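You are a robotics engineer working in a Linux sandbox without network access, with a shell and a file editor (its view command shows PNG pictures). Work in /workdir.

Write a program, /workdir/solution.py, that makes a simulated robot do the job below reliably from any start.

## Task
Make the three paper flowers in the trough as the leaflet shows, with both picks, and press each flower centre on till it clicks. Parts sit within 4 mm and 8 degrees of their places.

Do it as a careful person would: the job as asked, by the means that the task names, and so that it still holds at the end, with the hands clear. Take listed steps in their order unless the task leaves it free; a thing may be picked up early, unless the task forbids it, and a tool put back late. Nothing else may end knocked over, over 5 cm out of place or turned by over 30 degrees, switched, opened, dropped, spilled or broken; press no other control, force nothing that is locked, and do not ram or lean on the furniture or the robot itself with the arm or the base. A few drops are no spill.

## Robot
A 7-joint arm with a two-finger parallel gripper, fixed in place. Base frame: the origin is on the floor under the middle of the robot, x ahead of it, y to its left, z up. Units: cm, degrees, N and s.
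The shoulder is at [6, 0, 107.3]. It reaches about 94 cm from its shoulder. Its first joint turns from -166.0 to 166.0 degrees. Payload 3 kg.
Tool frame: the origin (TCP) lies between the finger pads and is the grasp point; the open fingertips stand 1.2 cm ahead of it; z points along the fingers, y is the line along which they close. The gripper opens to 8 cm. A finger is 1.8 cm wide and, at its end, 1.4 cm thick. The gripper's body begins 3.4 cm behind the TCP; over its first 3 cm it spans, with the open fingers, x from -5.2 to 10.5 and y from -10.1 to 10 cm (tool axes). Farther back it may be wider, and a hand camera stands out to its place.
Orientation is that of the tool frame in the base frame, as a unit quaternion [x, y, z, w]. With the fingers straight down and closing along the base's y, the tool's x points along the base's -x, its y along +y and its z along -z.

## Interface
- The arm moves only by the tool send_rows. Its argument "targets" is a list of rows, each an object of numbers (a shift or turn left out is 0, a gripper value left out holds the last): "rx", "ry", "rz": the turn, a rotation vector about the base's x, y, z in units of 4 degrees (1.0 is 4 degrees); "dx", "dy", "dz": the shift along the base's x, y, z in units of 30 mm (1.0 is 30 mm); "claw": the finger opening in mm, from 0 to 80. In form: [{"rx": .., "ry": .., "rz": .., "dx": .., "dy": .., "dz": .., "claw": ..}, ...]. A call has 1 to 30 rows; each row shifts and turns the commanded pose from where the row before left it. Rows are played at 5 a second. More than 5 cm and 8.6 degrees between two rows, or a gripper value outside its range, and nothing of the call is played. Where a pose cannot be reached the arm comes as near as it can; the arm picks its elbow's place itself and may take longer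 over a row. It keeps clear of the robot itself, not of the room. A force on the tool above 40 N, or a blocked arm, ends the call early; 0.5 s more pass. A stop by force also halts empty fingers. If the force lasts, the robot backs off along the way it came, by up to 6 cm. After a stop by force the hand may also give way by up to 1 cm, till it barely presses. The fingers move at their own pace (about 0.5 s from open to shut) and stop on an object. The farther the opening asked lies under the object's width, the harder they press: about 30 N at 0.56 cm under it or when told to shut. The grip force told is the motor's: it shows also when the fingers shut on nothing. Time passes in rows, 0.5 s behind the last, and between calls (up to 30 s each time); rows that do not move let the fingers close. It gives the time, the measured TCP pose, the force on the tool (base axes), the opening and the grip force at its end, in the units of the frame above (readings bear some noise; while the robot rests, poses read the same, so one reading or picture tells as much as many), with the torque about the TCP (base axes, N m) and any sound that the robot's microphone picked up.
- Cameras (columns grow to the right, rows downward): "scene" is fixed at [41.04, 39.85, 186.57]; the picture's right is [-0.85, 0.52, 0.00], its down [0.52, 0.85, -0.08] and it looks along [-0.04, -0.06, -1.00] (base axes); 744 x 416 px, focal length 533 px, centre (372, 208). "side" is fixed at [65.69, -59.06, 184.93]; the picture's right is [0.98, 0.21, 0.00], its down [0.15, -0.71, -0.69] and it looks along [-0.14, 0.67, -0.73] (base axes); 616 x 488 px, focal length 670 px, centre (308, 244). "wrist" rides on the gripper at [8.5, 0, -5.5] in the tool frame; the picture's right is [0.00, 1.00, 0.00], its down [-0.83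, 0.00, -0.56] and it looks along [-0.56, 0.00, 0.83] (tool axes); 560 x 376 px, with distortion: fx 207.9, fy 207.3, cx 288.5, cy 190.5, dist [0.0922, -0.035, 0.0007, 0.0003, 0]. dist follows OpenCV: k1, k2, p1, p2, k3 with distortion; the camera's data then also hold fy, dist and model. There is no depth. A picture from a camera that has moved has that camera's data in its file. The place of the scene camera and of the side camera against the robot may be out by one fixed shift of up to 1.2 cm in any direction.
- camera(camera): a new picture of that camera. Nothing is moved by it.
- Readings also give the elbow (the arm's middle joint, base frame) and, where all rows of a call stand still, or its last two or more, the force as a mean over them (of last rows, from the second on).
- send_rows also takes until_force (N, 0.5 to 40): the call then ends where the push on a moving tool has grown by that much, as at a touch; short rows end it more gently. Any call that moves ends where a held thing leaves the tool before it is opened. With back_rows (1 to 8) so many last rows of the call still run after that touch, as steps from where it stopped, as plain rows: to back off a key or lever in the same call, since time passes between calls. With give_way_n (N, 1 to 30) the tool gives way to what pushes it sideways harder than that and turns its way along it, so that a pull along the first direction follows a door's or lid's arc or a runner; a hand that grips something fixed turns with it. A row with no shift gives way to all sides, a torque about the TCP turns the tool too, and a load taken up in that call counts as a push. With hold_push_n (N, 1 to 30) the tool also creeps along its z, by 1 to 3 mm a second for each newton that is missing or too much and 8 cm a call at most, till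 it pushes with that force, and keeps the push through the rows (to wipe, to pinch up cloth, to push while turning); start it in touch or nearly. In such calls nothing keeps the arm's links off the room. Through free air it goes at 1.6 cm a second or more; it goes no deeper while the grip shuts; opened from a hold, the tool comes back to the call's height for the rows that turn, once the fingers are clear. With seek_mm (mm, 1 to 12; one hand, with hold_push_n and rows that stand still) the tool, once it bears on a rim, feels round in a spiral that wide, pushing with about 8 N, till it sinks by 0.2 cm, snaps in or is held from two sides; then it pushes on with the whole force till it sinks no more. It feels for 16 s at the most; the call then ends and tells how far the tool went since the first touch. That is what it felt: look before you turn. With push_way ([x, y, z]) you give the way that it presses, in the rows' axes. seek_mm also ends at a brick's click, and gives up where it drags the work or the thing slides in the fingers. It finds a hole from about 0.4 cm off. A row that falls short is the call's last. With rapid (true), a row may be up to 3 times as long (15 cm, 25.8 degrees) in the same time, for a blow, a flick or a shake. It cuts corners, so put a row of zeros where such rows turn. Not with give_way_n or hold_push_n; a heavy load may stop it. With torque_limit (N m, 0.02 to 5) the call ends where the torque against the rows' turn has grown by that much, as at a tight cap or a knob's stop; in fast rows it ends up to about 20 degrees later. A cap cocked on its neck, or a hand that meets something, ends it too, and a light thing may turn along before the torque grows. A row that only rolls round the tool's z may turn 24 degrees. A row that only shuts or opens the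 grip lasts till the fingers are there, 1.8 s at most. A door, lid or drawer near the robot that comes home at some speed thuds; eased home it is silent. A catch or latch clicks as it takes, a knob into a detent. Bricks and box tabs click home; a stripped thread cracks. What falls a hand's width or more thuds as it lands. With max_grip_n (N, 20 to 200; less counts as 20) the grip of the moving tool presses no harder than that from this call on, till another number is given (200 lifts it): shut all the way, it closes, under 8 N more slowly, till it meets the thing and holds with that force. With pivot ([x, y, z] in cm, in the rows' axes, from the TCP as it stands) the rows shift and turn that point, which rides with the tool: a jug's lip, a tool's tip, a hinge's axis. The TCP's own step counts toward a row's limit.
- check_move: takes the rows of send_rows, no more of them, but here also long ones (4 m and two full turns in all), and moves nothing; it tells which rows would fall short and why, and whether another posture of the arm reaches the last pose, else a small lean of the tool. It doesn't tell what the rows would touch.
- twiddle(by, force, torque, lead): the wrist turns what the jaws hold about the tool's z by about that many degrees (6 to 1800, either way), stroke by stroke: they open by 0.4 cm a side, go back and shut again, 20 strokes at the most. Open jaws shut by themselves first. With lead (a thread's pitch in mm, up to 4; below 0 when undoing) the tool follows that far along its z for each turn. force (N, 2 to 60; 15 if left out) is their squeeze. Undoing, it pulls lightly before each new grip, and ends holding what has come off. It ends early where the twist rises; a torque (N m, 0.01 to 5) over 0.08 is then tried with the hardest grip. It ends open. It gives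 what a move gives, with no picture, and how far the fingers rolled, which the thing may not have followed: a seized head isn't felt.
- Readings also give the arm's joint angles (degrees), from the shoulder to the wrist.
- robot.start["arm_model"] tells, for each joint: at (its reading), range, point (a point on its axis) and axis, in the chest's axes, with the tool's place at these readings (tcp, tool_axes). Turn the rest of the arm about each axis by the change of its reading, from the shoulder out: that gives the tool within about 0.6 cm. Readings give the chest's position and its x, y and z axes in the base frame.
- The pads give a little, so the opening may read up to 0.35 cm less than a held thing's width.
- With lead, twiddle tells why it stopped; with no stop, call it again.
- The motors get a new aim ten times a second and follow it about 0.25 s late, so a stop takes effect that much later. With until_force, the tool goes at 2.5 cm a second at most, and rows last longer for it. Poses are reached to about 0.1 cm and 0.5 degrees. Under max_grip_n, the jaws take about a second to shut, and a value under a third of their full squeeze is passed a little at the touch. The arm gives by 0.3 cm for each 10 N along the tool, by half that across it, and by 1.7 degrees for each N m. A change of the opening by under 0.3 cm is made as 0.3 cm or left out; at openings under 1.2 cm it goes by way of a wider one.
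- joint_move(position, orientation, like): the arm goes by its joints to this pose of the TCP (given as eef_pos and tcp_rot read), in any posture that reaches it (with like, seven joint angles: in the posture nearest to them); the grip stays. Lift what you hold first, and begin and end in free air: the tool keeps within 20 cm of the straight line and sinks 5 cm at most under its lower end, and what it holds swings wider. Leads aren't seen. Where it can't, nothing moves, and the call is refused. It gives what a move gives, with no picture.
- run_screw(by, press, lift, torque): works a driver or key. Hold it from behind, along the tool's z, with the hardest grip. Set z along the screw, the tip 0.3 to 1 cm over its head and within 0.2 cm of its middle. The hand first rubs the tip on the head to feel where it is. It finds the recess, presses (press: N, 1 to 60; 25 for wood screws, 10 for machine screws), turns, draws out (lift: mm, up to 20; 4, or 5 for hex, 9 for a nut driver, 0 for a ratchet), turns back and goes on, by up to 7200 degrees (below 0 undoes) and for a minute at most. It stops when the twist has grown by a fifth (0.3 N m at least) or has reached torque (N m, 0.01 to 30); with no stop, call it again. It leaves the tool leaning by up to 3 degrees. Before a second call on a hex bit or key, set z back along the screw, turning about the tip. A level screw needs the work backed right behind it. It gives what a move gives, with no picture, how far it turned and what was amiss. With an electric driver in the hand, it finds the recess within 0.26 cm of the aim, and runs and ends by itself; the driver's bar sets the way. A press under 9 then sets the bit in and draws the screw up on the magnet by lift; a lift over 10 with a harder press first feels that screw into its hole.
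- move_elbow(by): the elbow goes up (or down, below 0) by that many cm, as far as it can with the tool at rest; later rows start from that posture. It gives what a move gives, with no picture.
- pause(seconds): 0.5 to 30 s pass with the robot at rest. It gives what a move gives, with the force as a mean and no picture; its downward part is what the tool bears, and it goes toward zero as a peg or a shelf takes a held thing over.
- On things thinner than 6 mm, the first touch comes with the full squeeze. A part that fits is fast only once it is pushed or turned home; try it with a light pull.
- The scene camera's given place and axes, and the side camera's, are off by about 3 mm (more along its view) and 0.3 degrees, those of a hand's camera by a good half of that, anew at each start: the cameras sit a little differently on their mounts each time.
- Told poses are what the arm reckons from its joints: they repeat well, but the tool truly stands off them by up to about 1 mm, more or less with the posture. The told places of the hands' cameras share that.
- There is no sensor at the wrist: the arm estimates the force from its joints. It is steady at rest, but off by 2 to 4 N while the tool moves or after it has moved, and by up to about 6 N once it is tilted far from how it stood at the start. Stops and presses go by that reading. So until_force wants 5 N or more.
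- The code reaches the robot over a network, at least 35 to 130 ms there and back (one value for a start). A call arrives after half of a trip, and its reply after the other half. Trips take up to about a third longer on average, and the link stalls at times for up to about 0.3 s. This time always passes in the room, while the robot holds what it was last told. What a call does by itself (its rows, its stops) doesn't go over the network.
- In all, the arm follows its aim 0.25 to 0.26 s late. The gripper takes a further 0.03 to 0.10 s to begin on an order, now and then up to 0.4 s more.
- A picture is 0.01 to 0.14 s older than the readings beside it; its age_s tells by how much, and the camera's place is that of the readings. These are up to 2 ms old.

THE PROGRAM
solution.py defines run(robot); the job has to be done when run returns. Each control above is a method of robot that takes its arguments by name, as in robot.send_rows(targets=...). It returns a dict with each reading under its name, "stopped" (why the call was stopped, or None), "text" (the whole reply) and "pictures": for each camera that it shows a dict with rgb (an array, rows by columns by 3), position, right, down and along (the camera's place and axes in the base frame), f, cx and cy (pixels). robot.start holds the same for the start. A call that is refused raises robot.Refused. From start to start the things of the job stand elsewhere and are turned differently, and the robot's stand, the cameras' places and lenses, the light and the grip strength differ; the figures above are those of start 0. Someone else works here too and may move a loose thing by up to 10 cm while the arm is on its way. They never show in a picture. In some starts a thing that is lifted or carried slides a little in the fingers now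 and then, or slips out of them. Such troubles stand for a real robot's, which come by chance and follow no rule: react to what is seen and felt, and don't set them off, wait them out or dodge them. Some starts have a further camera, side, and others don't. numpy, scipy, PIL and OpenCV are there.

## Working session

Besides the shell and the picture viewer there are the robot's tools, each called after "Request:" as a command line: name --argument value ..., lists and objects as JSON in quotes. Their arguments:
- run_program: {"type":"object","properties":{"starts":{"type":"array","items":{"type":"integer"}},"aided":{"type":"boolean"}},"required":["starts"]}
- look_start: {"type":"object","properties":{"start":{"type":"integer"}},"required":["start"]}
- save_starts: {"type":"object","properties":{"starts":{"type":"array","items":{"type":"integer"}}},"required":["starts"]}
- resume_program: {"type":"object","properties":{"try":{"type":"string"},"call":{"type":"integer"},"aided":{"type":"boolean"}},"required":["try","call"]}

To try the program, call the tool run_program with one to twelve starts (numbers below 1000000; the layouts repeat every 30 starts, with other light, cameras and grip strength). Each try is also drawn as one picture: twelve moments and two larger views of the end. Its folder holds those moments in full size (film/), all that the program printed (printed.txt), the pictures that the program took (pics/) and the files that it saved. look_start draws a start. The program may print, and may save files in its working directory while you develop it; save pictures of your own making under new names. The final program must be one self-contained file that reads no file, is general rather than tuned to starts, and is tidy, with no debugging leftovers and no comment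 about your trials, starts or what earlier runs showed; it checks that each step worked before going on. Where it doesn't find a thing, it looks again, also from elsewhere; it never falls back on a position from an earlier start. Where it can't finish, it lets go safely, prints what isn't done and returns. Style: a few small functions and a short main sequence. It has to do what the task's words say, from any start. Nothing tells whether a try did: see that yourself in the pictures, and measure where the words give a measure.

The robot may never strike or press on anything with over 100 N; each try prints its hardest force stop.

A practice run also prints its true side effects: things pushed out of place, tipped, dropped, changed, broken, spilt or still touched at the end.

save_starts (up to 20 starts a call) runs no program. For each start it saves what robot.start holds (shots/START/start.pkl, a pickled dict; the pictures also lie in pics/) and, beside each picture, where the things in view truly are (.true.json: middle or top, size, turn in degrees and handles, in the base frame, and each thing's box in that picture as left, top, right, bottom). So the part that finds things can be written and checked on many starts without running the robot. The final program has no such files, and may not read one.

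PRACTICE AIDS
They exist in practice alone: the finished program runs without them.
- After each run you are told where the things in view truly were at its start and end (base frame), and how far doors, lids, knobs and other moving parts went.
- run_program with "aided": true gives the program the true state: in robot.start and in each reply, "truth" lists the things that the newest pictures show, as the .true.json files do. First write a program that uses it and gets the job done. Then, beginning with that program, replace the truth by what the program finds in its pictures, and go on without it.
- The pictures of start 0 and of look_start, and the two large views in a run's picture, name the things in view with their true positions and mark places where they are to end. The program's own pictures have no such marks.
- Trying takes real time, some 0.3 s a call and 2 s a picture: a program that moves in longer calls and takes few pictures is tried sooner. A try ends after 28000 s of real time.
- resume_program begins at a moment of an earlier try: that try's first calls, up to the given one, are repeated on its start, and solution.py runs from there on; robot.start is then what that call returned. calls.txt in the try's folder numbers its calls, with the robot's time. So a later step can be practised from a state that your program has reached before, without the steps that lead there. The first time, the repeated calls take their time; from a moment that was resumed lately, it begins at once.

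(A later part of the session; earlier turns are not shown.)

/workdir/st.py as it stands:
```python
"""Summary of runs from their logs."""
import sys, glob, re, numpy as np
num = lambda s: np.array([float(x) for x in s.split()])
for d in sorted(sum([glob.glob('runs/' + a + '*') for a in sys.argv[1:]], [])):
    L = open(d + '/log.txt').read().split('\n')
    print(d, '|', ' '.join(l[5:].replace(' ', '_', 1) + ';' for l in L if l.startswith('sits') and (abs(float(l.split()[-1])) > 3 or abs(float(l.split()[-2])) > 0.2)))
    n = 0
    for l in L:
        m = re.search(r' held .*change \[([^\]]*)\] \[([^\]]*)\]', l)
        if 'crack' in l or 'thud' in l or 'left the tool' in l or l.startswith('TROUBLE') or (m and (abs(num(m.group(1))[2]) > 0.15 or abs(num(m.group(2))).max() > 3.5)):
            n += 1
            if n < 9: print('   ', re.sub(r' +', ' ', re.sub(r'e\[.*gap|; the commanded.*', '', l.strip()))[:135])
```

Request:
run_program --starts '[168,169,170,171,172,173,174,175,176,177,178,179]'

```text
start 168: the program ran to its end; ended at 1103 s after 980 calls; force stops 0; side effects: none; picture: runs/058_start168/film.png
truly, at the start (base frame, cm): flower trough middle [46.8, 42.1, 77.4], turned -124.0 degrees; short stem middle [78.0, 30.3, 79.9], turned -43.0 degrees; leaf pair middle [26.8, 59.4, 76.7], turned -55.0 degrees; large petal ring middle [33.1, 77.8, 76.9], turned -45.0 degrees; small petal ring middle [32.8, 65.4, 76.8], turned -45.0 degrees; long stem middle [82.7, 25.9, 81.4], turned -43.0 degrees; leaf pair middle [20.8, 65.4, 76.7], turned -40.0 degrees; large petal ring middle [27.1, 83.8, 76.9], turned -45.0 degrees; small petal ring middle [26.8, 71.4, 76.8], turned -45.0 degrees; medium stem middle [73.2, 34.8, 80.6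], turned -43.0 degrees; leaf pair middle [14.8, 71.4, 76.7], turned -25.0 degrees; large petal ring middle [39.2, 71.7, 76.9], turned -45.0 degrees; small petal ring middle [20.8, 77.4, 76.8], turned -45.0 degrees; heart pick middle [74.3, 21.4, 78.3], turned -43.0 degrees; butterfly pick middle [68.9, 26.5, 78.3], turned -43.0 degrees; flower centre middle [63.9, 11.9, 76.3], turned 104.0 degrees
truly, at the end (base frame, cm): flower trough middle [46.8, 42.1, 77.4], turned -124.0 degrees; short stem middle [51.4, 48.0, 81.5], turned -22.0 degrees; leaf pair middle [51.4, 48.1, 81.5], turned -104.0 degrees; large petal ring middle [51.4, 48.0, 83.9], turned -5.0 degrees; small petal ring middle [51.4, 48.1, 84.7], turned -64.0 degrees; long stem middle [47.2, 41.8, 83.0], turned 26.0 degrees; leaf pair middle [47.3, 41.8, 81.5], turned -102.0 degrees; large petal ring middle [47.2, 41.8, 86.9], turned -51.0 degrees; small petal ring middle [47.2, 41.9, 87.7], turned -78.0 degrees; medium stem middle [43.1, 35.5, 82.2], turned -40.0 degrees; leaf pair middle [43.1, 35.5, 81.5], turned -103.0 degrees; large petal ring middle [43.1, 35.5, 85.4], turned -123.0 degrees; small petal ring middle [43.1, 35.5, 86.2], turned -51.0 degrees; heart pick middle [47.2, 46.3, 79.9], turned 56.0 degrees; butterfly pick middle [43.0, 40.1, 79.9], turned 56.0 degrees; flower centre middle [51.4, 48.0, 85.9], turned 133.0 degrees
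Trying again: the white ring did not go on
calls 980 pics 203 cpu 67 done 17

start 169: the program ran to its end; ended at 974 s after 832 calls; force stops 0; side effects: none; picture: runs/058_start169/film.png
truly, at the start (base frame, cm): flower trough middle [58.3, 39.9, 77.4], turned -81.0 degrees; short stem middle [83.9, 22.6, 79.9], turned -53.0 degrees; leaf pair middle [36.6, 47.2, 76.7], turned -53.0 degrees; large petal ring middle [42.4, 65.8, 76.9], turned -43.0 degrees; small petal ring middle [42.4, 53.4, 76.8], turned -43.0 degrees; long stem middle [87.8, 17.4, 81.4], turned -53.0 degrees; leaf pair middle [30.4, 53.0, 76.7], turned -38.0 degrees; large petal ring middle [36.2, 71.6, 76.9], turned -43.0 degrees; small petal ring middle [36.2, 59.2, 76.8], turned -43.0 degrees; medium stem middle [79.9, 27.7, 80.6], turned -53.0 degrees; leaf pair middle [24.2, 58.9, 76.7], turned -23.0 degrees; large petal ring middle [48.7, 59.9, 76.9], turned -43.0 degrees; small petal ring middle [30.1, 65.0, 76.8], turned -43.0 degrees; heart pick middle [78.8, 14.3, 78.3], turned -53.0 degrees; butterfly pick middle [74.3, 20.3, 78.3], turned -53.0 degrees; flower centre middle [90.3, 9.4, 76.3], turned -115.0 degrees
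truly, at the end (base frame, cm): flower trough middle [58.3, 39.9, 77.4], turned -81.0 degrees; short stem middle [57.8, 47.4, 81.5], turned -10.0 degrees; leaf pair middle [58.9, 39.9, 81.5], turned -62.0 degrees; large petal ring middle [57.8, 47.4, 83.9], turned -81.0 degrees; small petal ring middle [57.8, 47.4, 84.7], turned -78.0 degrees; long stem middle [58.9, 39.9, 83.0], turned 19.0 degrees; leaf pair middle [57.8, 47.4, 81.5], turned -62.0 degrees; large petal ring middle [58.9, 40.0, 86.9], turned -83.0 degrees; small petal ring middle [58.9, 40.0, 87.7], turned -37.0 degrees; medium stem middle [60.0, 32.5, 82.2], turned 11.0 degrees; leaf pair middle [60.0, 32.5, 81.5], turned -61.0 degrees; large petal ring middle [60.0, 32.5, 85.4], turned -82.0 degrees; small petal ring middle [60.1, 32.5, 86.2], turned -82.0 degrees; heart pick middle [55.7, 43.3, 79.9], turned -81.0 degrees; butterfly pick middle [56.9, 35.8, 79.9], turned -82.0 degrees; flower centre middle [57.8, 47.4, 85.9], turned -37.0 degrees
calls 832 pics 184 cpu 73 done 17

start 170: the program ran to its end; ended at 989 s after 836 calls; force stops 0; side effects: none; picture: runs/058_start170/film.png
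truly, at the start (base frame, cm): flower trough middle [50.7, 39.9, 77.4], turned 55.0 degrees; short stem middle [80.7, 19.2, 79.9], turned -45.0 degrees; leaf pair middle [31.4, 44.3, 76.7], turned -56.0 degrees; large petal ring middle [38.0, 62.6, 76.9], turned -46.0 degrees; small petal ring middle [37.5, 50.3, 76.8], turned -46.0 degrees; long stem middle [85.3, 14.6, 81.4], turned -45.0 degrees; leaf pair middle [25.5, 50.4, 76.7], turned -41.0 degrees; large petal ring middle [32.0, 68.7, 76.9], turned -46.0 degrees; small petal ring middle [31.5, 56.3, 76.8], turned -46.0 degrees; medium stem middle [76.1, 23.8, 80.6], turned -45.0 degrees; leaf pair middle [19.5, 56.5, 76.7], turned -26.0 degrees; large petal ring middle [44.0, 56.5, 76.9], turned -46.0 degrees; small petal ring middle [25.7, 62.4, 76.8], turned -46.0 degrees; heart pick middle [76.8, 10.3, 78.3], turned -45.0 degrees; butterfly pick middle [71.5, 15.6, 78.3], turned -45.0 degrees; flower centre middle [85.3, 4.9, 76.3], turned -157.0 degrees
truly, at the end (base frame, cm): flower trough middle [50.7, 39.9, 77.4], turned 55.0 degrees; short stem middle [45.9, 34.1, 81.5], turned -43.0 degrees; leaf pair middle [45.8, 34.1, 81.5], turned -105.0 degrees; large petal ring middle [45.9, 34.0, 83.9], turned -65.0 degrees; small petal ring middle [45.9, 34.1, 84.7], turned -64.0 degrees; long stem middle [50.2, 40.2, 83.0], turned 14.0 degrees; leaf pair middle [50.2, 40.2, 81.5], turned -106.0 degrees; large petal ring middle [50.2, 40.3, 86.9], turned -90.0 degrees; small petal ring middle [50.2, 40.2, 87.7], turned -35.0 degrees; medium stem middle [54.5, 46.4, 82.2], turned -19.0 degrees; leaf pair middle [54.4, 46.3, 81.5], turned -105.0 degrees; large petal ring middle [54.5, 46.3, 85.4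], turned -88.0 degrees; small petal ring middle [54.5, 46.3, 86.2], turned -89.0 degrees; heart pick middle [50.2, 35.6, 79.9], turned 55.0 degrees; butterfly pick middle [54.5, 41.8, 79.9], turned 55.0 degrees; flower centre middle [45.9, 34.1, 85.9], turned -24.0 degrees
calls 836 pics 178 cpu 65 done 17

start 171: the program ran to its end; ended at 1261 s after 1041 calls; force stops 0; side effects: none; picture: runs/058_start171/film.png
truly, at the start (base frame, cm): flower trough middle [49.0, 37.5, 77.4], turned -126.0 degrees; short stem middle [76.2, 16.6, 79.9], turned -44.0 degrees; leaf pair middle [30.1, 40.6, 76.7], turned -55.0 degrees; large petal ring middle [36.6, 58.9, 76.9], turned -45.0 degrees; small petal ring middle [36.2, 46.6, 76.8], turned -45.0 degrees; long stem middle [80.8, 12.0, 81.4], turned -44.0 degrees; leaf pair middle [24.2, 46.6, 76.7], turned -40.0 degrees; large petal ring middle [30.6, 65.0, 76.9], turned -45.0 degrees; small petal ring middle [30.2, 52.6, 76.8], turned -45.0 degrees; medium stem middle [71.5, 21.1, 80.6], turned -44.0 degrees; leaf pair middle [18.2, 52.6, 76.7], turned -25.0 degrees; large petal ring middle [42.6, 52.8, 76.9], turned -45.0 degrees; small petal ring middle [24.2, 58.6, 76.8], turned -45.0 degrees; heart pick middle [72.4, 7.7, 78.3], turned -44.0 degrees; butterfly pick middle [67.0, 12.9, 78.3], turned -44.0 degrees; flower centre middle [81.9, 27.8, 75.8], turned 164.0 degrees
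truly, at the end (base frame, cm): flower trough middle [49.0, 37.5, 77.4], turned -126.0 degrees; short stem middle [53.8, 43.2, 81.5], turned -8.0 degrees; leaf pair middle [53.8, 43.2, 81.5], turned -105.0 degrees; large petal ring middle [53.8, 43.2, 83.9], turned -127.0 degrees; small petal ring middle [53.8, 43.2, 84.7], turned -66.0 degrees; long stem middle [49.5, 37.1, 83.0], turned -10.0 degrees; leaf pair middle [49.5, 37.2, 81.5], turned -105.0 degrees; large petal ring middle [49.5, 37.2, 86.9], turned -90.0 degrees; small petal ring middle [49.4, 37.2, 87.7], turned -34.0 degrees; medium stem middle [45.1, 31.0, 82.2], turned -35.0 degrees; leaf pair middle [45.1, 31.0, 81.5], turned -105.0 degrees; large petal ring middle [45.1, 31.0, 85.4], turned -125.0 degrees; small petal ring middle [45.2, 31.0, 86.2], turned -53.0 degrees; heart pick middle [49.6, 41.7, 79.9], turned 54.0 degrees; butterfly pick middle [45.2, 35.6, 79.9], turned 54.0 degrees; flower centre middle [53.8, 43.2, 85.9], turned 26.0 degrees
calls 1041 pics 221 cpu 91 done 17

start 172: the program ran to its end; ended at 936 s after 735 calls; force stops 0; side effects: none; picture: runs/058_start172/film.png
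truly, at the start (base frame, cm): flower trough middle [47.6, 36.0, 77.4], turned 57.0 degrees; short stem middle [67.0, 26.5, 79.9], turned -42.0 degrees; leaf pair middle [18.9, 49.5, 76.7], turned -57.0 degrees; large petal ring middle [25.9, 67.7, 76.9], turned -47.0 degrees; small petal ring middle [25.1, 55.3, 76.8], turned -47.0 degrees; long stem middle [71.8, 22.2, 81.4], turned -42.0 degrees; leaf pair middle [13.1, 55.7, 76.7], turned -42.0 degrees; large petal ring middle [20.1, 73.9, 76.9], turned -47.0 degrees; small petal ring middle [19.3, 61.5, 76.8], turned -47.0 degrees; medium stem middle [62.1, 30.8, 80.6], turned -42.0 degrees; leaf pair middle [7.3, 61.9, 76.7], turned -27.0 degrees; large petal ring middle [31.7, 61.4, 76.9], turned -47.0 degrees; small petal ring middle [13.5, 67.7, 76.8], turned -47.0 degrees; heart pick middle [63.5, 17.5, 78.3], turned -42.0 degrees; butterfly pick middle [58.0, 22.5, 78.3], turned -42.0 degrees; flower centre middle [67.2, 12.2, 76.3], turned -132.0 degrees
truly, at the end (base frame, cm): flower trough middle [47.6, 36.0, 77.4], turned 57.0 degrees; short stem middle [43.1, 30.0, 81.5], turned -49.0 degrees; leaf pair middle [43.1, 30.0, 81.5], turned -102.0 degrees; large petal ring middle [43.1, 30.0, 83.9], turned -63.0 degrees; small petal ring middle [43.1, 30.0, 84.7], turned -63.0 degrees; long stem middle [47.1, 36.3, 83.0], turned -22.0 degrees; leaf pair middle [47.1, 36.3, 81.5], turned -102.0 degrees; large petal ring middle [47.2, 36.3, 86.9], turned -86.0 degrees; small petal ring middle [47.1, 36.3, 87.7], turned -76.0 degrees; medium stem middle [51.2, 42.6, 82.2], turned -16.0 degrees; leaf pair middle [51.1, 42.6, 81.5], turned -102.0 degrees; large petal ring middle [51.2, 42.6, 85.4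], turned -86.0 degrees; small petal ring middle [51.2, 42.6, 86.2], turned -85.0 degrees; heart pick middle [47.3, 31.8, 79.9], turned 57.0 degrees; butterfly pick middle [51.3, 38.1, 79.9], turned 57.0 degrees; flower centre middle [43.1, 30.0, 85.9], turned -150.0 degrees
calls 735 pics 185 cpu 60 done 17

start 173: the program ran to its end; ended at 1125 s after 867 calls; force stops 0; side effects: none; picture: runs/058_start173/film.png
truly, at the start (base frame, cm): flower trough middle [55.7, 35.9, 77.4], turned 149.0 degrees; short stem middle [82.4, 19.9, 79.9], turned -43.0 degrees; leaf pair middle [30.8, 45.4, 76.7], turned -52.0 degrees; large petal ring middle [36.2, 64.1, 76.9], turned -42.0 degrees; small petal ring middle [36.5, 51.7, 76.8], turned -42.0 degrees; long stem middle [87.2, 15.6, 81.4], turned -43.0 degrees; leaf pair middle [24.5, 51.1, 76.7], turned -37.0 degrees; large petal ring middle [29.9, 69.8, 76.9], turned -42.0 degrees; small petal ring middle [30.2, 57.4, 76.8], turned -42.0 degrees; medium stem middle [77.7, 24.3, 80.6], turned -43.0 degrees; leaf pair middle [18.2, 56.7, 76.7], turned -22.0 degrees; large petal ring middle [42.6, 58.3, 76.9], turned -42.0 degrees; small petal ring middle [23.9, 63.0, 76.8], turned -42.0 degrees; heart pick middle [78.9, 10.9, 78.3], turned -43.0 degrees; butterfly pick middle [73.4, 16.0, 78.3], turned -43.0 degrees; flower centre middle [74.1, 9.0, 76.3], turned 23.0 degrees
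truly, at the end (base frame, cm): flower trough middle [55.7, 35.9, 77.4], turned 149.0 degrees; short stem middle [61.8, 31.5, 81.5], turned 47.0 degrees; leaf pair middle [55.4, 35.3, 81.5], turned 169.0 degrees; large petal ring middle [61.8, 31.5, 83.9], turned -149.0 degrees; small petal ring middle [61.8, 31.6, 84.7], turned -30.0 degrees; long stem middle [55.4, 35.3, 83.0], turned -4.0 degrees; leaf pair middle [61.8, 31.5, 81.5], turned -10.0 degrees; large petal ring middle [55.4, 35.4, 86.9], turned -66.0 degrees; small petal ring middle [55.4, 35.4, 87.7], turned -75.0 degrees; medium stem middle [49.0, 39.2, 82.2], turned -10.0 degrees; leaf pair middle [49.0, 39.2, 81.5], turned 168.0 degrees; large petal ring middle [49.0, 39.2, 85.4], turned 5.0 degrees; small petal ring middle [49.0, 39.2, 86.2], turned -65.0 degrees; heart pick middle [59.9, 35.7, 79.9], turned -31.0 degrees; butterfly pick middle [53.5, 39.5, 79.9], turned -31.0 degrees; flower centre middle [61.8, 31.5, 85.9], turned 35.0 degrees
Trying again: the green leaves is not in the hand
calls 867 pics 204 cpu 91 done 17

start 174: the program ran to its end; ended at 948 s after 970 calls; force stops 0; side effects: none; picture: runs/058_start174/film.png
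truly, at the start (base frame, cm): flower trough middle [60.8, 48.8, 77.4], turned -74.0 degrees; short stem middle [83.5, 31.4, 79.9], turned -42.0 degrees; leaf pair middle [37.6, 53.0, 76.7], turned -50.0 degrees; large petal ring middle [42.4, 71.9, 76.9], turned -40.0 degrees; small petal ring middle [43.1, 59.5, 76.8], turned -40.0 degrees; long stem middle [88.3, 27.0, 81.4], turned -42.0 degrees; leaf pair middle [31.1, 58.5, 76.7], turned -35.0 degrees; large petal ring middle [35.9, 77.4, 76.9], turned -40.0 degrees; small petal ring middle [36.6, 65.0, 76.8], turned -40.0 degrees; medium stem middle [78.7, 35.8, 80.6], turned -42.0 degrees; leaf pair middle [24.6, 64.0, 76.7], turned -20.0 degrees; large petal ring middle [48.9, 66.3, 76.9], turned -40.0 degrees; small petal ring middle [30.1, 70.5, 76.8], turned -40.0 degrees; heart pick middle [80.0, 22.4, 78.3], turned -42.0 degrees; butterfly pick middle [74.5, 27.4, 78.3], turned -42.0 degrees; flower centre middle [65.7, 17.2, 76.3], turned -179.0 degrees
truly, at the end (base frame, cm): flower trough middle [60.8, 48.8, 77.4], turned -74.0 degrees; short stem middle [59.3, 56.2, 81.5], turned 15.0 degrees; leaf pair middle [61.4, 49.0, 81.5], turned -54.0 degrees; large petal ring middle [59.3, 56.2, 83.9], turned -14.0 degrees; small petal ring middle [59.3, 56.1, 84.7], turned -73.0 degrees; long stem middle [61.4, 49.0, 83.0], turned 14.0 degrees; leaf pair middle [59.3, 56.2, 81.5], turned -53.0 degrees; large petal ring middle [61.4, 49.0, 86.9], turned -37.0 degrees; small petal ring middle [61.4, 49.0, 87.7], turned -72.0 degrees; medium stem middle [63.5, 41.7, 82.2], turned -1.0 degrees; leaf pair middle [63.5, 41.7, 81.5], turned -53.0 degrees; large petal ring middle [63.6, 41.7, 85.4],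 turned -1.0 degrees; small petal ring middle [63.5, 41.7, 86.2], turned -73.0 degrees; heart pick middle [57.9, 51.8, 79.9], turned -74.0 degrees; butterfly pick middle [60.0, 44.6, 79.9], turned -74.0 degrees; flower centre middle [59.3, 56.2, 85.9], turned -149.0 degrees
calls 970 pics 195 cpu 71 done 17

start 175: the program ran to its end; ended at 1040 s after 1023 calls; force stops 0; side effects: none; picture: runs/058_start175/film.png
truly, at the start (base frame, cm): flower trough middle [60.6, 45.5, 77.4], turned 63.0 degrees; short stem middle [83.4, 28.5, 79.9], turned -46.0 degrees; leaf pair middle [39.9, 50.4, 76.7], turned -57.0 degrees; large petal ring middle [46.8, 68.6, 76.9], turned -47.0 degrees; small petal ring middle [46.0, 56.2, 76.8], turned -47.0 degrees; long stem middle [88.0, 23.9, 81.4], turned -46.0 degrees; leaf pair middle [34.0, 56.6, 76.7], turned -42.0 degrees; large petal ring middle [40.9, 74.7, 76.9], turned -47.0 degrees; small petal ring middle [40.2, 62.4, 76.8], turned -47.0 degrees; medium stem middle [78.9, 33.2, 80.6], turned -46.0 degrees; leaf pair middle [28.2, 62.7, 76.7], turned -27.0 degrees; large petal ring middle [52.7, 62.3, 76.9], turned -47.0 degrees; small petal ring middle [34.4, 68.5, 76.8], turned -47.0 degrees; heart pick middle [79.4, 19.7, 78.3], turned -46.0 degrees; butterfly pick middle [74.2, 25.1, 78.3], turned -46.0 degrees; flower centre middle [82.4, 15.2, 76.3], turned 178.0 degrees
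truly, at the end (base frame, cm): flower trough middle [60.6, 45.5, 77.4], turned 63.0 degrees; short stem middle [56.6, 39.1, 81.5], turned 0.0 degrees; leaf pair middle [60.1, 45.8, 81.5], turned -97.0 degrees; large petal ring middle [56.6, 39.1, 83.9], turned -57.0 degrees; small petal ring middle [56.6, 39.1, 84.7], turned -60.0 degrees; long stem middle [60.0, 45.8, 83.0], turned 18.0 degrees; leaf pair middle [56.6, 39.1, 81.5], turned -96.0 degrees; large petal ring middle [60.1, 45.8, 86.9], turned -44.0 degrees; small petal ring middle [60.1, 45.8, 87.7], turned -71.0 degrees; medium stem middle [63.4, 52.5, 82.2], turned -10.0 degrees; leaf pair middle [63.4, 52.5, 81.5], turned -97.0 degrees; large petal ring middle [63.4, 52.4, 85.4], turned -82.0 degrees; small petal ring middle [63.3, 52.4, 86.2], turned -153.0 degrees; heart pick middle [60.6, 41.3, 79.9], turned 63.0 degrees; butterfly pick middle [64.0, 48.0, 79.9], turned 63.0 degrees; flower centre middle [56.6, 39.1, 85.9], turned 113.0 degrees
calls 1023 pics 193 cpu 71 done 17

start 176: the program ran to its end; ended at 927 s after 755 calls; force stops 0; side effects: none; picture: runs/058_start176/film.png
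truly, at the start (base frame, cm): flower trough middle [59.1, 41.0, 77.4], turned -151.0 degrees; short stem middle [81.3, 27.7, 79.9], turned -47.0 degrees; leaf pair middle [33.3, 47.1, 76.7], turned -58.0 degrees; large petal ring middle [40.6, 65.1, 76.9], turned -48.0 degrees; small petal ring middle [39.6, 52.8, 76.8], turned -48.0 degrees; long stem middle [85.7, 22.9, 81.4], turned -47.0 degrees; leaf pair middle [27.6, 53.4, 76.7], turned -43.0 degrees; large petal ring middle [35.0, 71.4, 76.9], turned -48.0 degrees; small petal ring middle [33.9, 59.1, 76.8], turned -48.0 degrees; medium stem middle [76.9, 32.5, 80.6], turned -47.0 degrees; leaf pair middle [21.9, 59.8, 76.7], turned -28.0 degrees; large petal ring middle [46.4, 58.7, 76.9], turned -48.0 degrees; small petal ring middle [28.3, 65.4, 76.8], turned -48.0 degrees; heart pick middle [77.1, 19.0, 78.3], turned -47.0 degrees; butterfly pick middle [72.0, 24.5, 78.3], turned -47.0 degrees; flower centre middle [76.6, 10.6, 76.3], turned -112.0 degrees
truly, at the end (base frame, cm): flower trough middle [59.1, 41.0, 77.4], turned -151.0 degrees; short stem middle [65.9, 44.1, 81.5], turned -47.0 degrees; leaf pair middle [59.4, 40.4, 81.5], turned -129.0 degrees; large petal ring middle [65.9, 44.1, 83.9], turned -91.0 degrees; small petal ring middle [65.9, 44.2, 84.7], turned -91.0 degrees; long stem middle [59.4, 40.4, 83.0], turned -3.0 degrees; leaf pair middle [52.8, 36.7, 81.5], turned -127.0 degrees; large petal ring middle [59.4, 40.4, 86.9], turned -78.0 degrees; small petal ring middle [59.4, 40.4, 87.7], turned -60.0 degrees; medium stem middle [52.9, 36.7, 82.2], turned -15.0 degrees; leaf pair middle [65.9, 44.1, 81.5], turned -129.0 degrees; large petal ring middle [52.8, 36.7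, 85.4], turned -151.0 degrees; small petal ring middle [52.9, 36.7, 86.2], turned -78.0 degrees; heart pick middle [61.3, 44.5, 79.9], turned 30.0 degrees; butterfly pick middle [54.8, 40.9, 79.9], turned 29.0 degrees; flower centre middle [65.9, 44.1, 85.9], turned -83.0 degrees
calls 755 pics 177 cpu 63 done 17

start 177: the program ran to its end; ended at 954 s after 736 calls; force stops 0; side effects: none; picture: runs/058_start177/film.png
truly, at the start (base frame, cm): flower trough middle [52.9, 36.3, 77.4], turned 6.0 degrees; short stem middle [81.0, 21.8, 79.9], turned -43.0 degrees; leaf pair middle [31.8, 43.1, 76.7], turned -53.0 degrees; large petal ring middle [37.5, 61.6, 76.9], turned -43.0 degrees; small petal ring middle [37.6, 49.3, 76.8], turned -43.0 degrees; long stem middle [85.7, 17.3, 81.4], turned -43.0 degrees; leaf pair middle [25.6, 48.9, 76.7], turned -38.0 degrees; large petal ring middle [31.3, 67.4, 76.9], turned -43.0 degrees; small petal ring middle [31.4, 55.1, 76.8], turned -43.0 degrees; medium stem middle [76.3, 26.2, 80.6], turned -43.0 degrees; leaf pair middle [19.4, 54.7, 76.7], turned -23.0 degrees; large petal ring middle [43.8, 55.8, 76.9], turned -43.0 degrees; small petal ring middle [25.3, 60.8, 76.8], turned -43.0 degrees; heart pick middle [77.4, 12.8, 78.3], turned -43.0 degrees; butterfly pick middle [71.9, 18.0, 78.3], turned -43.0 degrees; flower centre middle [65.9, 6.4, 76.3], turned -88.0 degrees
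truly, at the end (base frame, cm): flower trough middle [52.9, 36.3, 77.4], turned 6.0 degrees; short stem middle [45.4, 36.1, 81.5], turned 65.0 degrees; leaf pair middle [52.8, 36.9, 81.5], turned -154.0 degrees; large petal ring middle [45.4, 36.0, 83.9], turned 7.0 degrees; small petal ring middle [45.4, 36.1, 84.7], turned -177.0 degrees; long stem middle [52.9, 36.9, 83.0], turned -21.0 degrees; leaf pair middle [45.4, 36.1, 81.5], turned -153.0 degrees; large petal ring middle [52.9, 36.9, 86.9], turned -100.0 degrees; small petal ring middle [52.9, 36.9, 87.7], turned -38.0 degrees; medium stem middle [60.3, 37.7, 82.2], turned -38.0 degrees; leaf pair middle [60.3, 37.8, 81.5], turned -152.0 degrees; large petal ring middle [60.3, 37.7, 85.4], turned -138.0 degrees; small petal ring middle [60.4, 37.7, 86.2], turned -65.0 degrees; heart pick middle [49.4, 33.9, 79.9], turned 6.0 degrees; butterfly pick middle [56.9, 34.7, 79.9], turned 6.0 degrees; flower centre middle [45.4, 36.1, 85.9], turned -49.0 degrees
calls 736 pics 185 cpu 67 done 17

start 178: the program ran to its end; ended at 939 s after 741 calls; force stops 0; side effects: none; picture: runs/058_start178/film.png
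truly, at the start (base frame, cm): flower trough middle [56.7, 24.7, 77.4], turned 52.0 degrees; short stem middle [81.6, 13.0, 79.9], turned -49.0 degrees; leaf pair middle [36.1, 33.0, 76.7], turned -55.0 degrees; large petal ring middle [42.3, 51.4, 76.9], turned -45.0 degrees; small petal ring middle [42.1, 39.0, 76.8], turned -45.0 degrees; long stem middle [85.9, 8.1, 81.4], turned -49.0 degrees; leaf pair middle [30.0, 38.9, 76.7], turned -40.0 degrees; large petal ring middle [36.2, 57.4, 76.9], turned -45.0 degrees; small petal ring middle [36.0, 45.0, 76.8], turned -45.0 degrees; medium stem middle [77.3, 17.9, 80.6], turned -49.0 degrees; leaf pair middle [24.0, 44.9, 76.7], turned -25.0 degrees; large petal ring middle [48.4, 45.4, 76.9], turned -45.0 degrees; small petal ring middle [30.0, 50.9, 76.8], turned -45.0 degrees; heart pick middle [77.2, 4.4, 78.3], turned -49.0 degrees; butterfly pick middle [72.2, 10.0, 78.3], turned -49.0 degrees; flower centre middle [86.6, 2.4, 76.3], turned -65.0 degrees
truly, at the end (base frame, cm): flower trough middle [56.7, 24.7, 77.4], turned 52.0 degrees; short stem middle [51.5, 19.2, 81.5], turned -54.0 degrees; leaf pair middle [51.5, 19.3, 81.5], turned -109.0 degrees; large petal ring middle [51.5, 19.2, 83.9], turned -69.0 degrees; small petal ring middle [51.5, 19.2, 84.7], turned -68.0 degrees; long stem middle [56.2, 25.1, 83.0], turned -8.0 degrees; leaf pair middle [56.2, 25.1, 81.5], turned -109.0 degrees; large petal ring middle [56.2, 25.1, 86.9], turned -93.0 degrees; small petal ring middle [56.2, 25.1, 87.7], turned -84.0 degrees; medium stem middle [60.9, 31.0, 82.2], turned -24.0 degrees; leaf pair middle [60.9, 31.0, 81.5], turned -109.0 degrees; large petal ring middle [60.8, 30.9, 85.4],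 turned -92.0 degrees; small petal ring middle [60.9, 31.0, 86.2], turned -92.0 degrees; heart pick middle [55.9, 20.5, 79.9], turned 52.0 degrees; butterfly pick middle [60.6, 26.4, 79.9], turned 52.0 degrees; flower centre middle [51.5, 19.2, 85.9], turned -43.0 degrees
calls 741 pics 182 cpu 67 done 17

start 179: the program ran to its end; ended at 1027 s after 912 calls; force stops 0; side effects: none; picture: runs/058_start179/film.png
truly, at the start (base frame, cm): flower trough middle [64.3, 34.3, 77.4], turned -177.0 degrees; short stem middle [89.7, 20.2, 79.9], turned -46.0 degrees; leaf pair middle [41.7, 41.3, 76.7], turned -59.0 degrees; large petal ring middle [49.4, 59.1, 76.9], turned -49.0 degrees; small petal ring middle [48.1, 46.8, 76.8], turned -49.0 degrees; long stem middle [94.2, 15.5, 81.4], turned -46.0 degrees; leaf pair middle [36.1, 47.7, 76.7], turned -44.0 degrees; large petal ring middle [43.9, 65.6, 76.9], turned -49.0 degrees; small petal ring middle [42.6, 53.3, 76.8], turned -49.0 degrees; medium stem middle [85.2, 24.9, 80.6], turned -46.0 degrees; leaf pair middle [30.6, 54.2, 76.7], turned -29.0 degrees; large petal ring middle [55.0, 52.6, 76.9], turned -49.0 degrees; small petal ring middle [37.1, 59.7, 76.8], turned -49.0 degrees; heart pick middle [85.7, 11.4, 78.3], turned -46.0 degrees; butterfly pick middle [80.5, 16.8, 78.3], turned -46.0 degrees; flower centre middle [77.9, 11.2, 76.3], turned 66.0 degrees
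truly, at the end (base frame, cm): flower trough middle [64.3, 34.3, 77.4], turned -177.0 degrees; short stem middle [71.8, 34.0, 81.5], turned 37.0 degrees; leaf pair middle [71.8, 34.0, 81.5], turned -157.0 degrees; large petal ring middle [71.8, 34.0, 83.9], turned -117.0 degrees; small petal ring middle [71.7, 34.0, 84.7], turned -117.0 degrees; long stem middle [64.3, 33.7, 83.0], turned 2.0 degrees; leaf pair middle [64.3, 33.7, 81.5], turned -158.0 degrees; large petal ring middle [64.3, 33.6, 86.9], turned -105.0 degrees; small petal ring middle [64.3, 33.6, 87.7], turned -43.0 degrees; medium stem middle [56.8, 33.3, 82.2], turned -44.0 degrees; leaf pair middle [56.8, 33.3, 81.5], turned -158.0 degrees; large petal ring middle [56.7, 33.3, 85.4], turned -178.0 degrees; small petal ring middle [56.8, 33.2, 86.2], turned -105.0 degrees; heart pick middle [67.9, 36.4, 79.9], turned 2.0 degrees; butterfly pick middle [60.5, 36.1, 79.9], turned 3.0 degrees; flower centre middle [71.8, 34.0, 85.9], turned 84.0 degrees
calls 912 pics 186 cpu 69 done 17
```

View /workdir/runs/058_start173/film.png

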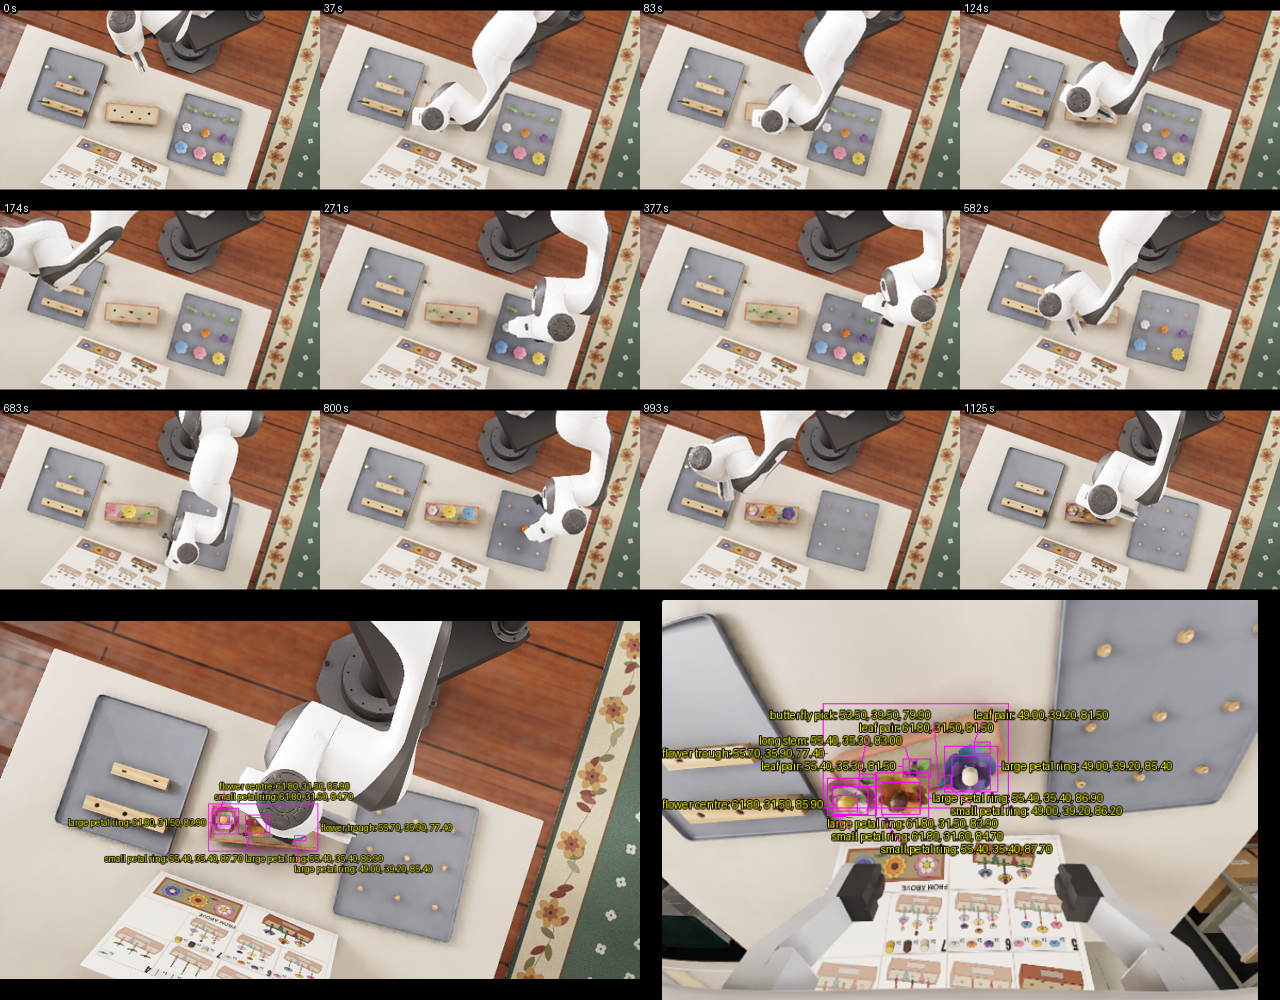

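```bash
cd /workdir && python3 st.py 058 2>&1 | cut -c1-200 | tail -30; ls runs/058_start173 | grep -v '^d[0-9]' ; ls runs/058_start173/film; cat runs/058_start173/printed.txt; cp -r src src_v58
```

```text
runs/058_start168 | green_leaves -0.03 6.0; purple_ring -0.23 1.0;
    p56 held green leaves 0.98 [0.1 0.01 1.26] change [ 0.02 -0. 0.01] [1.39 1.47 8.5 ]
    p123 held white ring 0.84 [0.17 0. 1.62] change [0.08 0. 0.35] [0.2 2.83 0.25]
    p129 held white ring 0.80 [ 0.11 -0. 2.1 ] change [-0.06 -0.02 0.48] [-0.18 -1.99 -0.97]
    TROUBLE the white ring did not go on
runs/058_start169 | green_leaves -0.05 5.7; green_leaves -0.02 3.3;
runs/058_start170 | green_leaves -0.08 -6.3; green_leaves -0.02 -4.6;
runs/058_start171 | green_leaves 0.02 4.0;
runs/058_start172 | green_leaves -0.03 5.6; orange_ring -0.23 1.9;
runs/058_start173 | green_leaves -0.01 3.1; green_leaves -0.06 -5.2;
    p10 held red pick 0.97 [0.03 0.4 5.35] change [-0. 0.38 -0.11] [-4.46 -0.06 -0.48]
    p63 held green leaves 0.96 [ 0.06 -0. 1.26] change [0.01 0.01 0.1 ] [0.28 0.59 6.33]
    #285 t348 n5 [18.06 56.67 80.88] h158 j-19 0.68 0.1 stopped in row 5: the held thing left the tool
    p74 held green leaves 0.28 [ 0.09 -0.03 1.18] change [-0. -0.02 0.02] [-0.06 -0.4 20.82]
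    TROUBLE the green leaves is not in the hand
    p75 held green leaves 0.28 [ 0.09 -0.03 1.17] change [-0. -0.02 0.01] [-0.06 -0.33 20.85]
runs/058_start174 | pink_ring -0.22 0.5; blue_ring -0.22 0.7;
runs/058_start175 | green_leaves -0.01 -3.3;
    p61 held green leaves 0.84 [0.02 0.02 1.24] change [ 0.01 0.04 -0.02] [ 0.43 0.9 -6.07]
    p75 held green leaves 0.88 [0.21 0.02 1.11] change [-0.01 -0.01 -0.02] [-0.82 -0.47 -4.02]
runs/058_start176 | 
    p112 held white ring 0.87 [0.01 0.01 1.54] change [0.01 0.01 0.22] [0.67 0.42 0.85]
    p146 held yellow centre 0.94 [-0.03 -0.01 2.05] change [ 0. -0.01 0.2 ] [0.17 0.01 0.13]
    p158 held brown centre 0.88 [ 0.09 -0. 2.09] change [0. 0. 0.32] [-0.14 0. 0.08]
runs/058_start177 | green_leaves -0.07 -6.5; pink_ring -0.21 0.2;
    p58 held green leaves 0.91 [0.02 0.01 1.2 ] change [0.01 0.01 0.03] [0.59 1.29 7.48]
runs/058_start178 | 
runs/058_start179 | green_leaves -0.05 -3.1;
    p17 held teal pick 0.92 [ 0.04 -1.09 5.31] change [-0.04 -1. -0.22] [11.3 -0.64 1.24]
calls.txt
film
film.png
log.txt
pics
printed.txt
solution.py
00_0s.png
01_37s.png
02_83s.png
03_124s.png
04_174s.png
05_271s.png
06_377s.png
07_582s.png
08_683s.png
09_800s.png
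10_993s.png
11_1125s.png
Trying again: the green leaves is not in the hand
calls 867 pics 204 cpu 91 done 17
```

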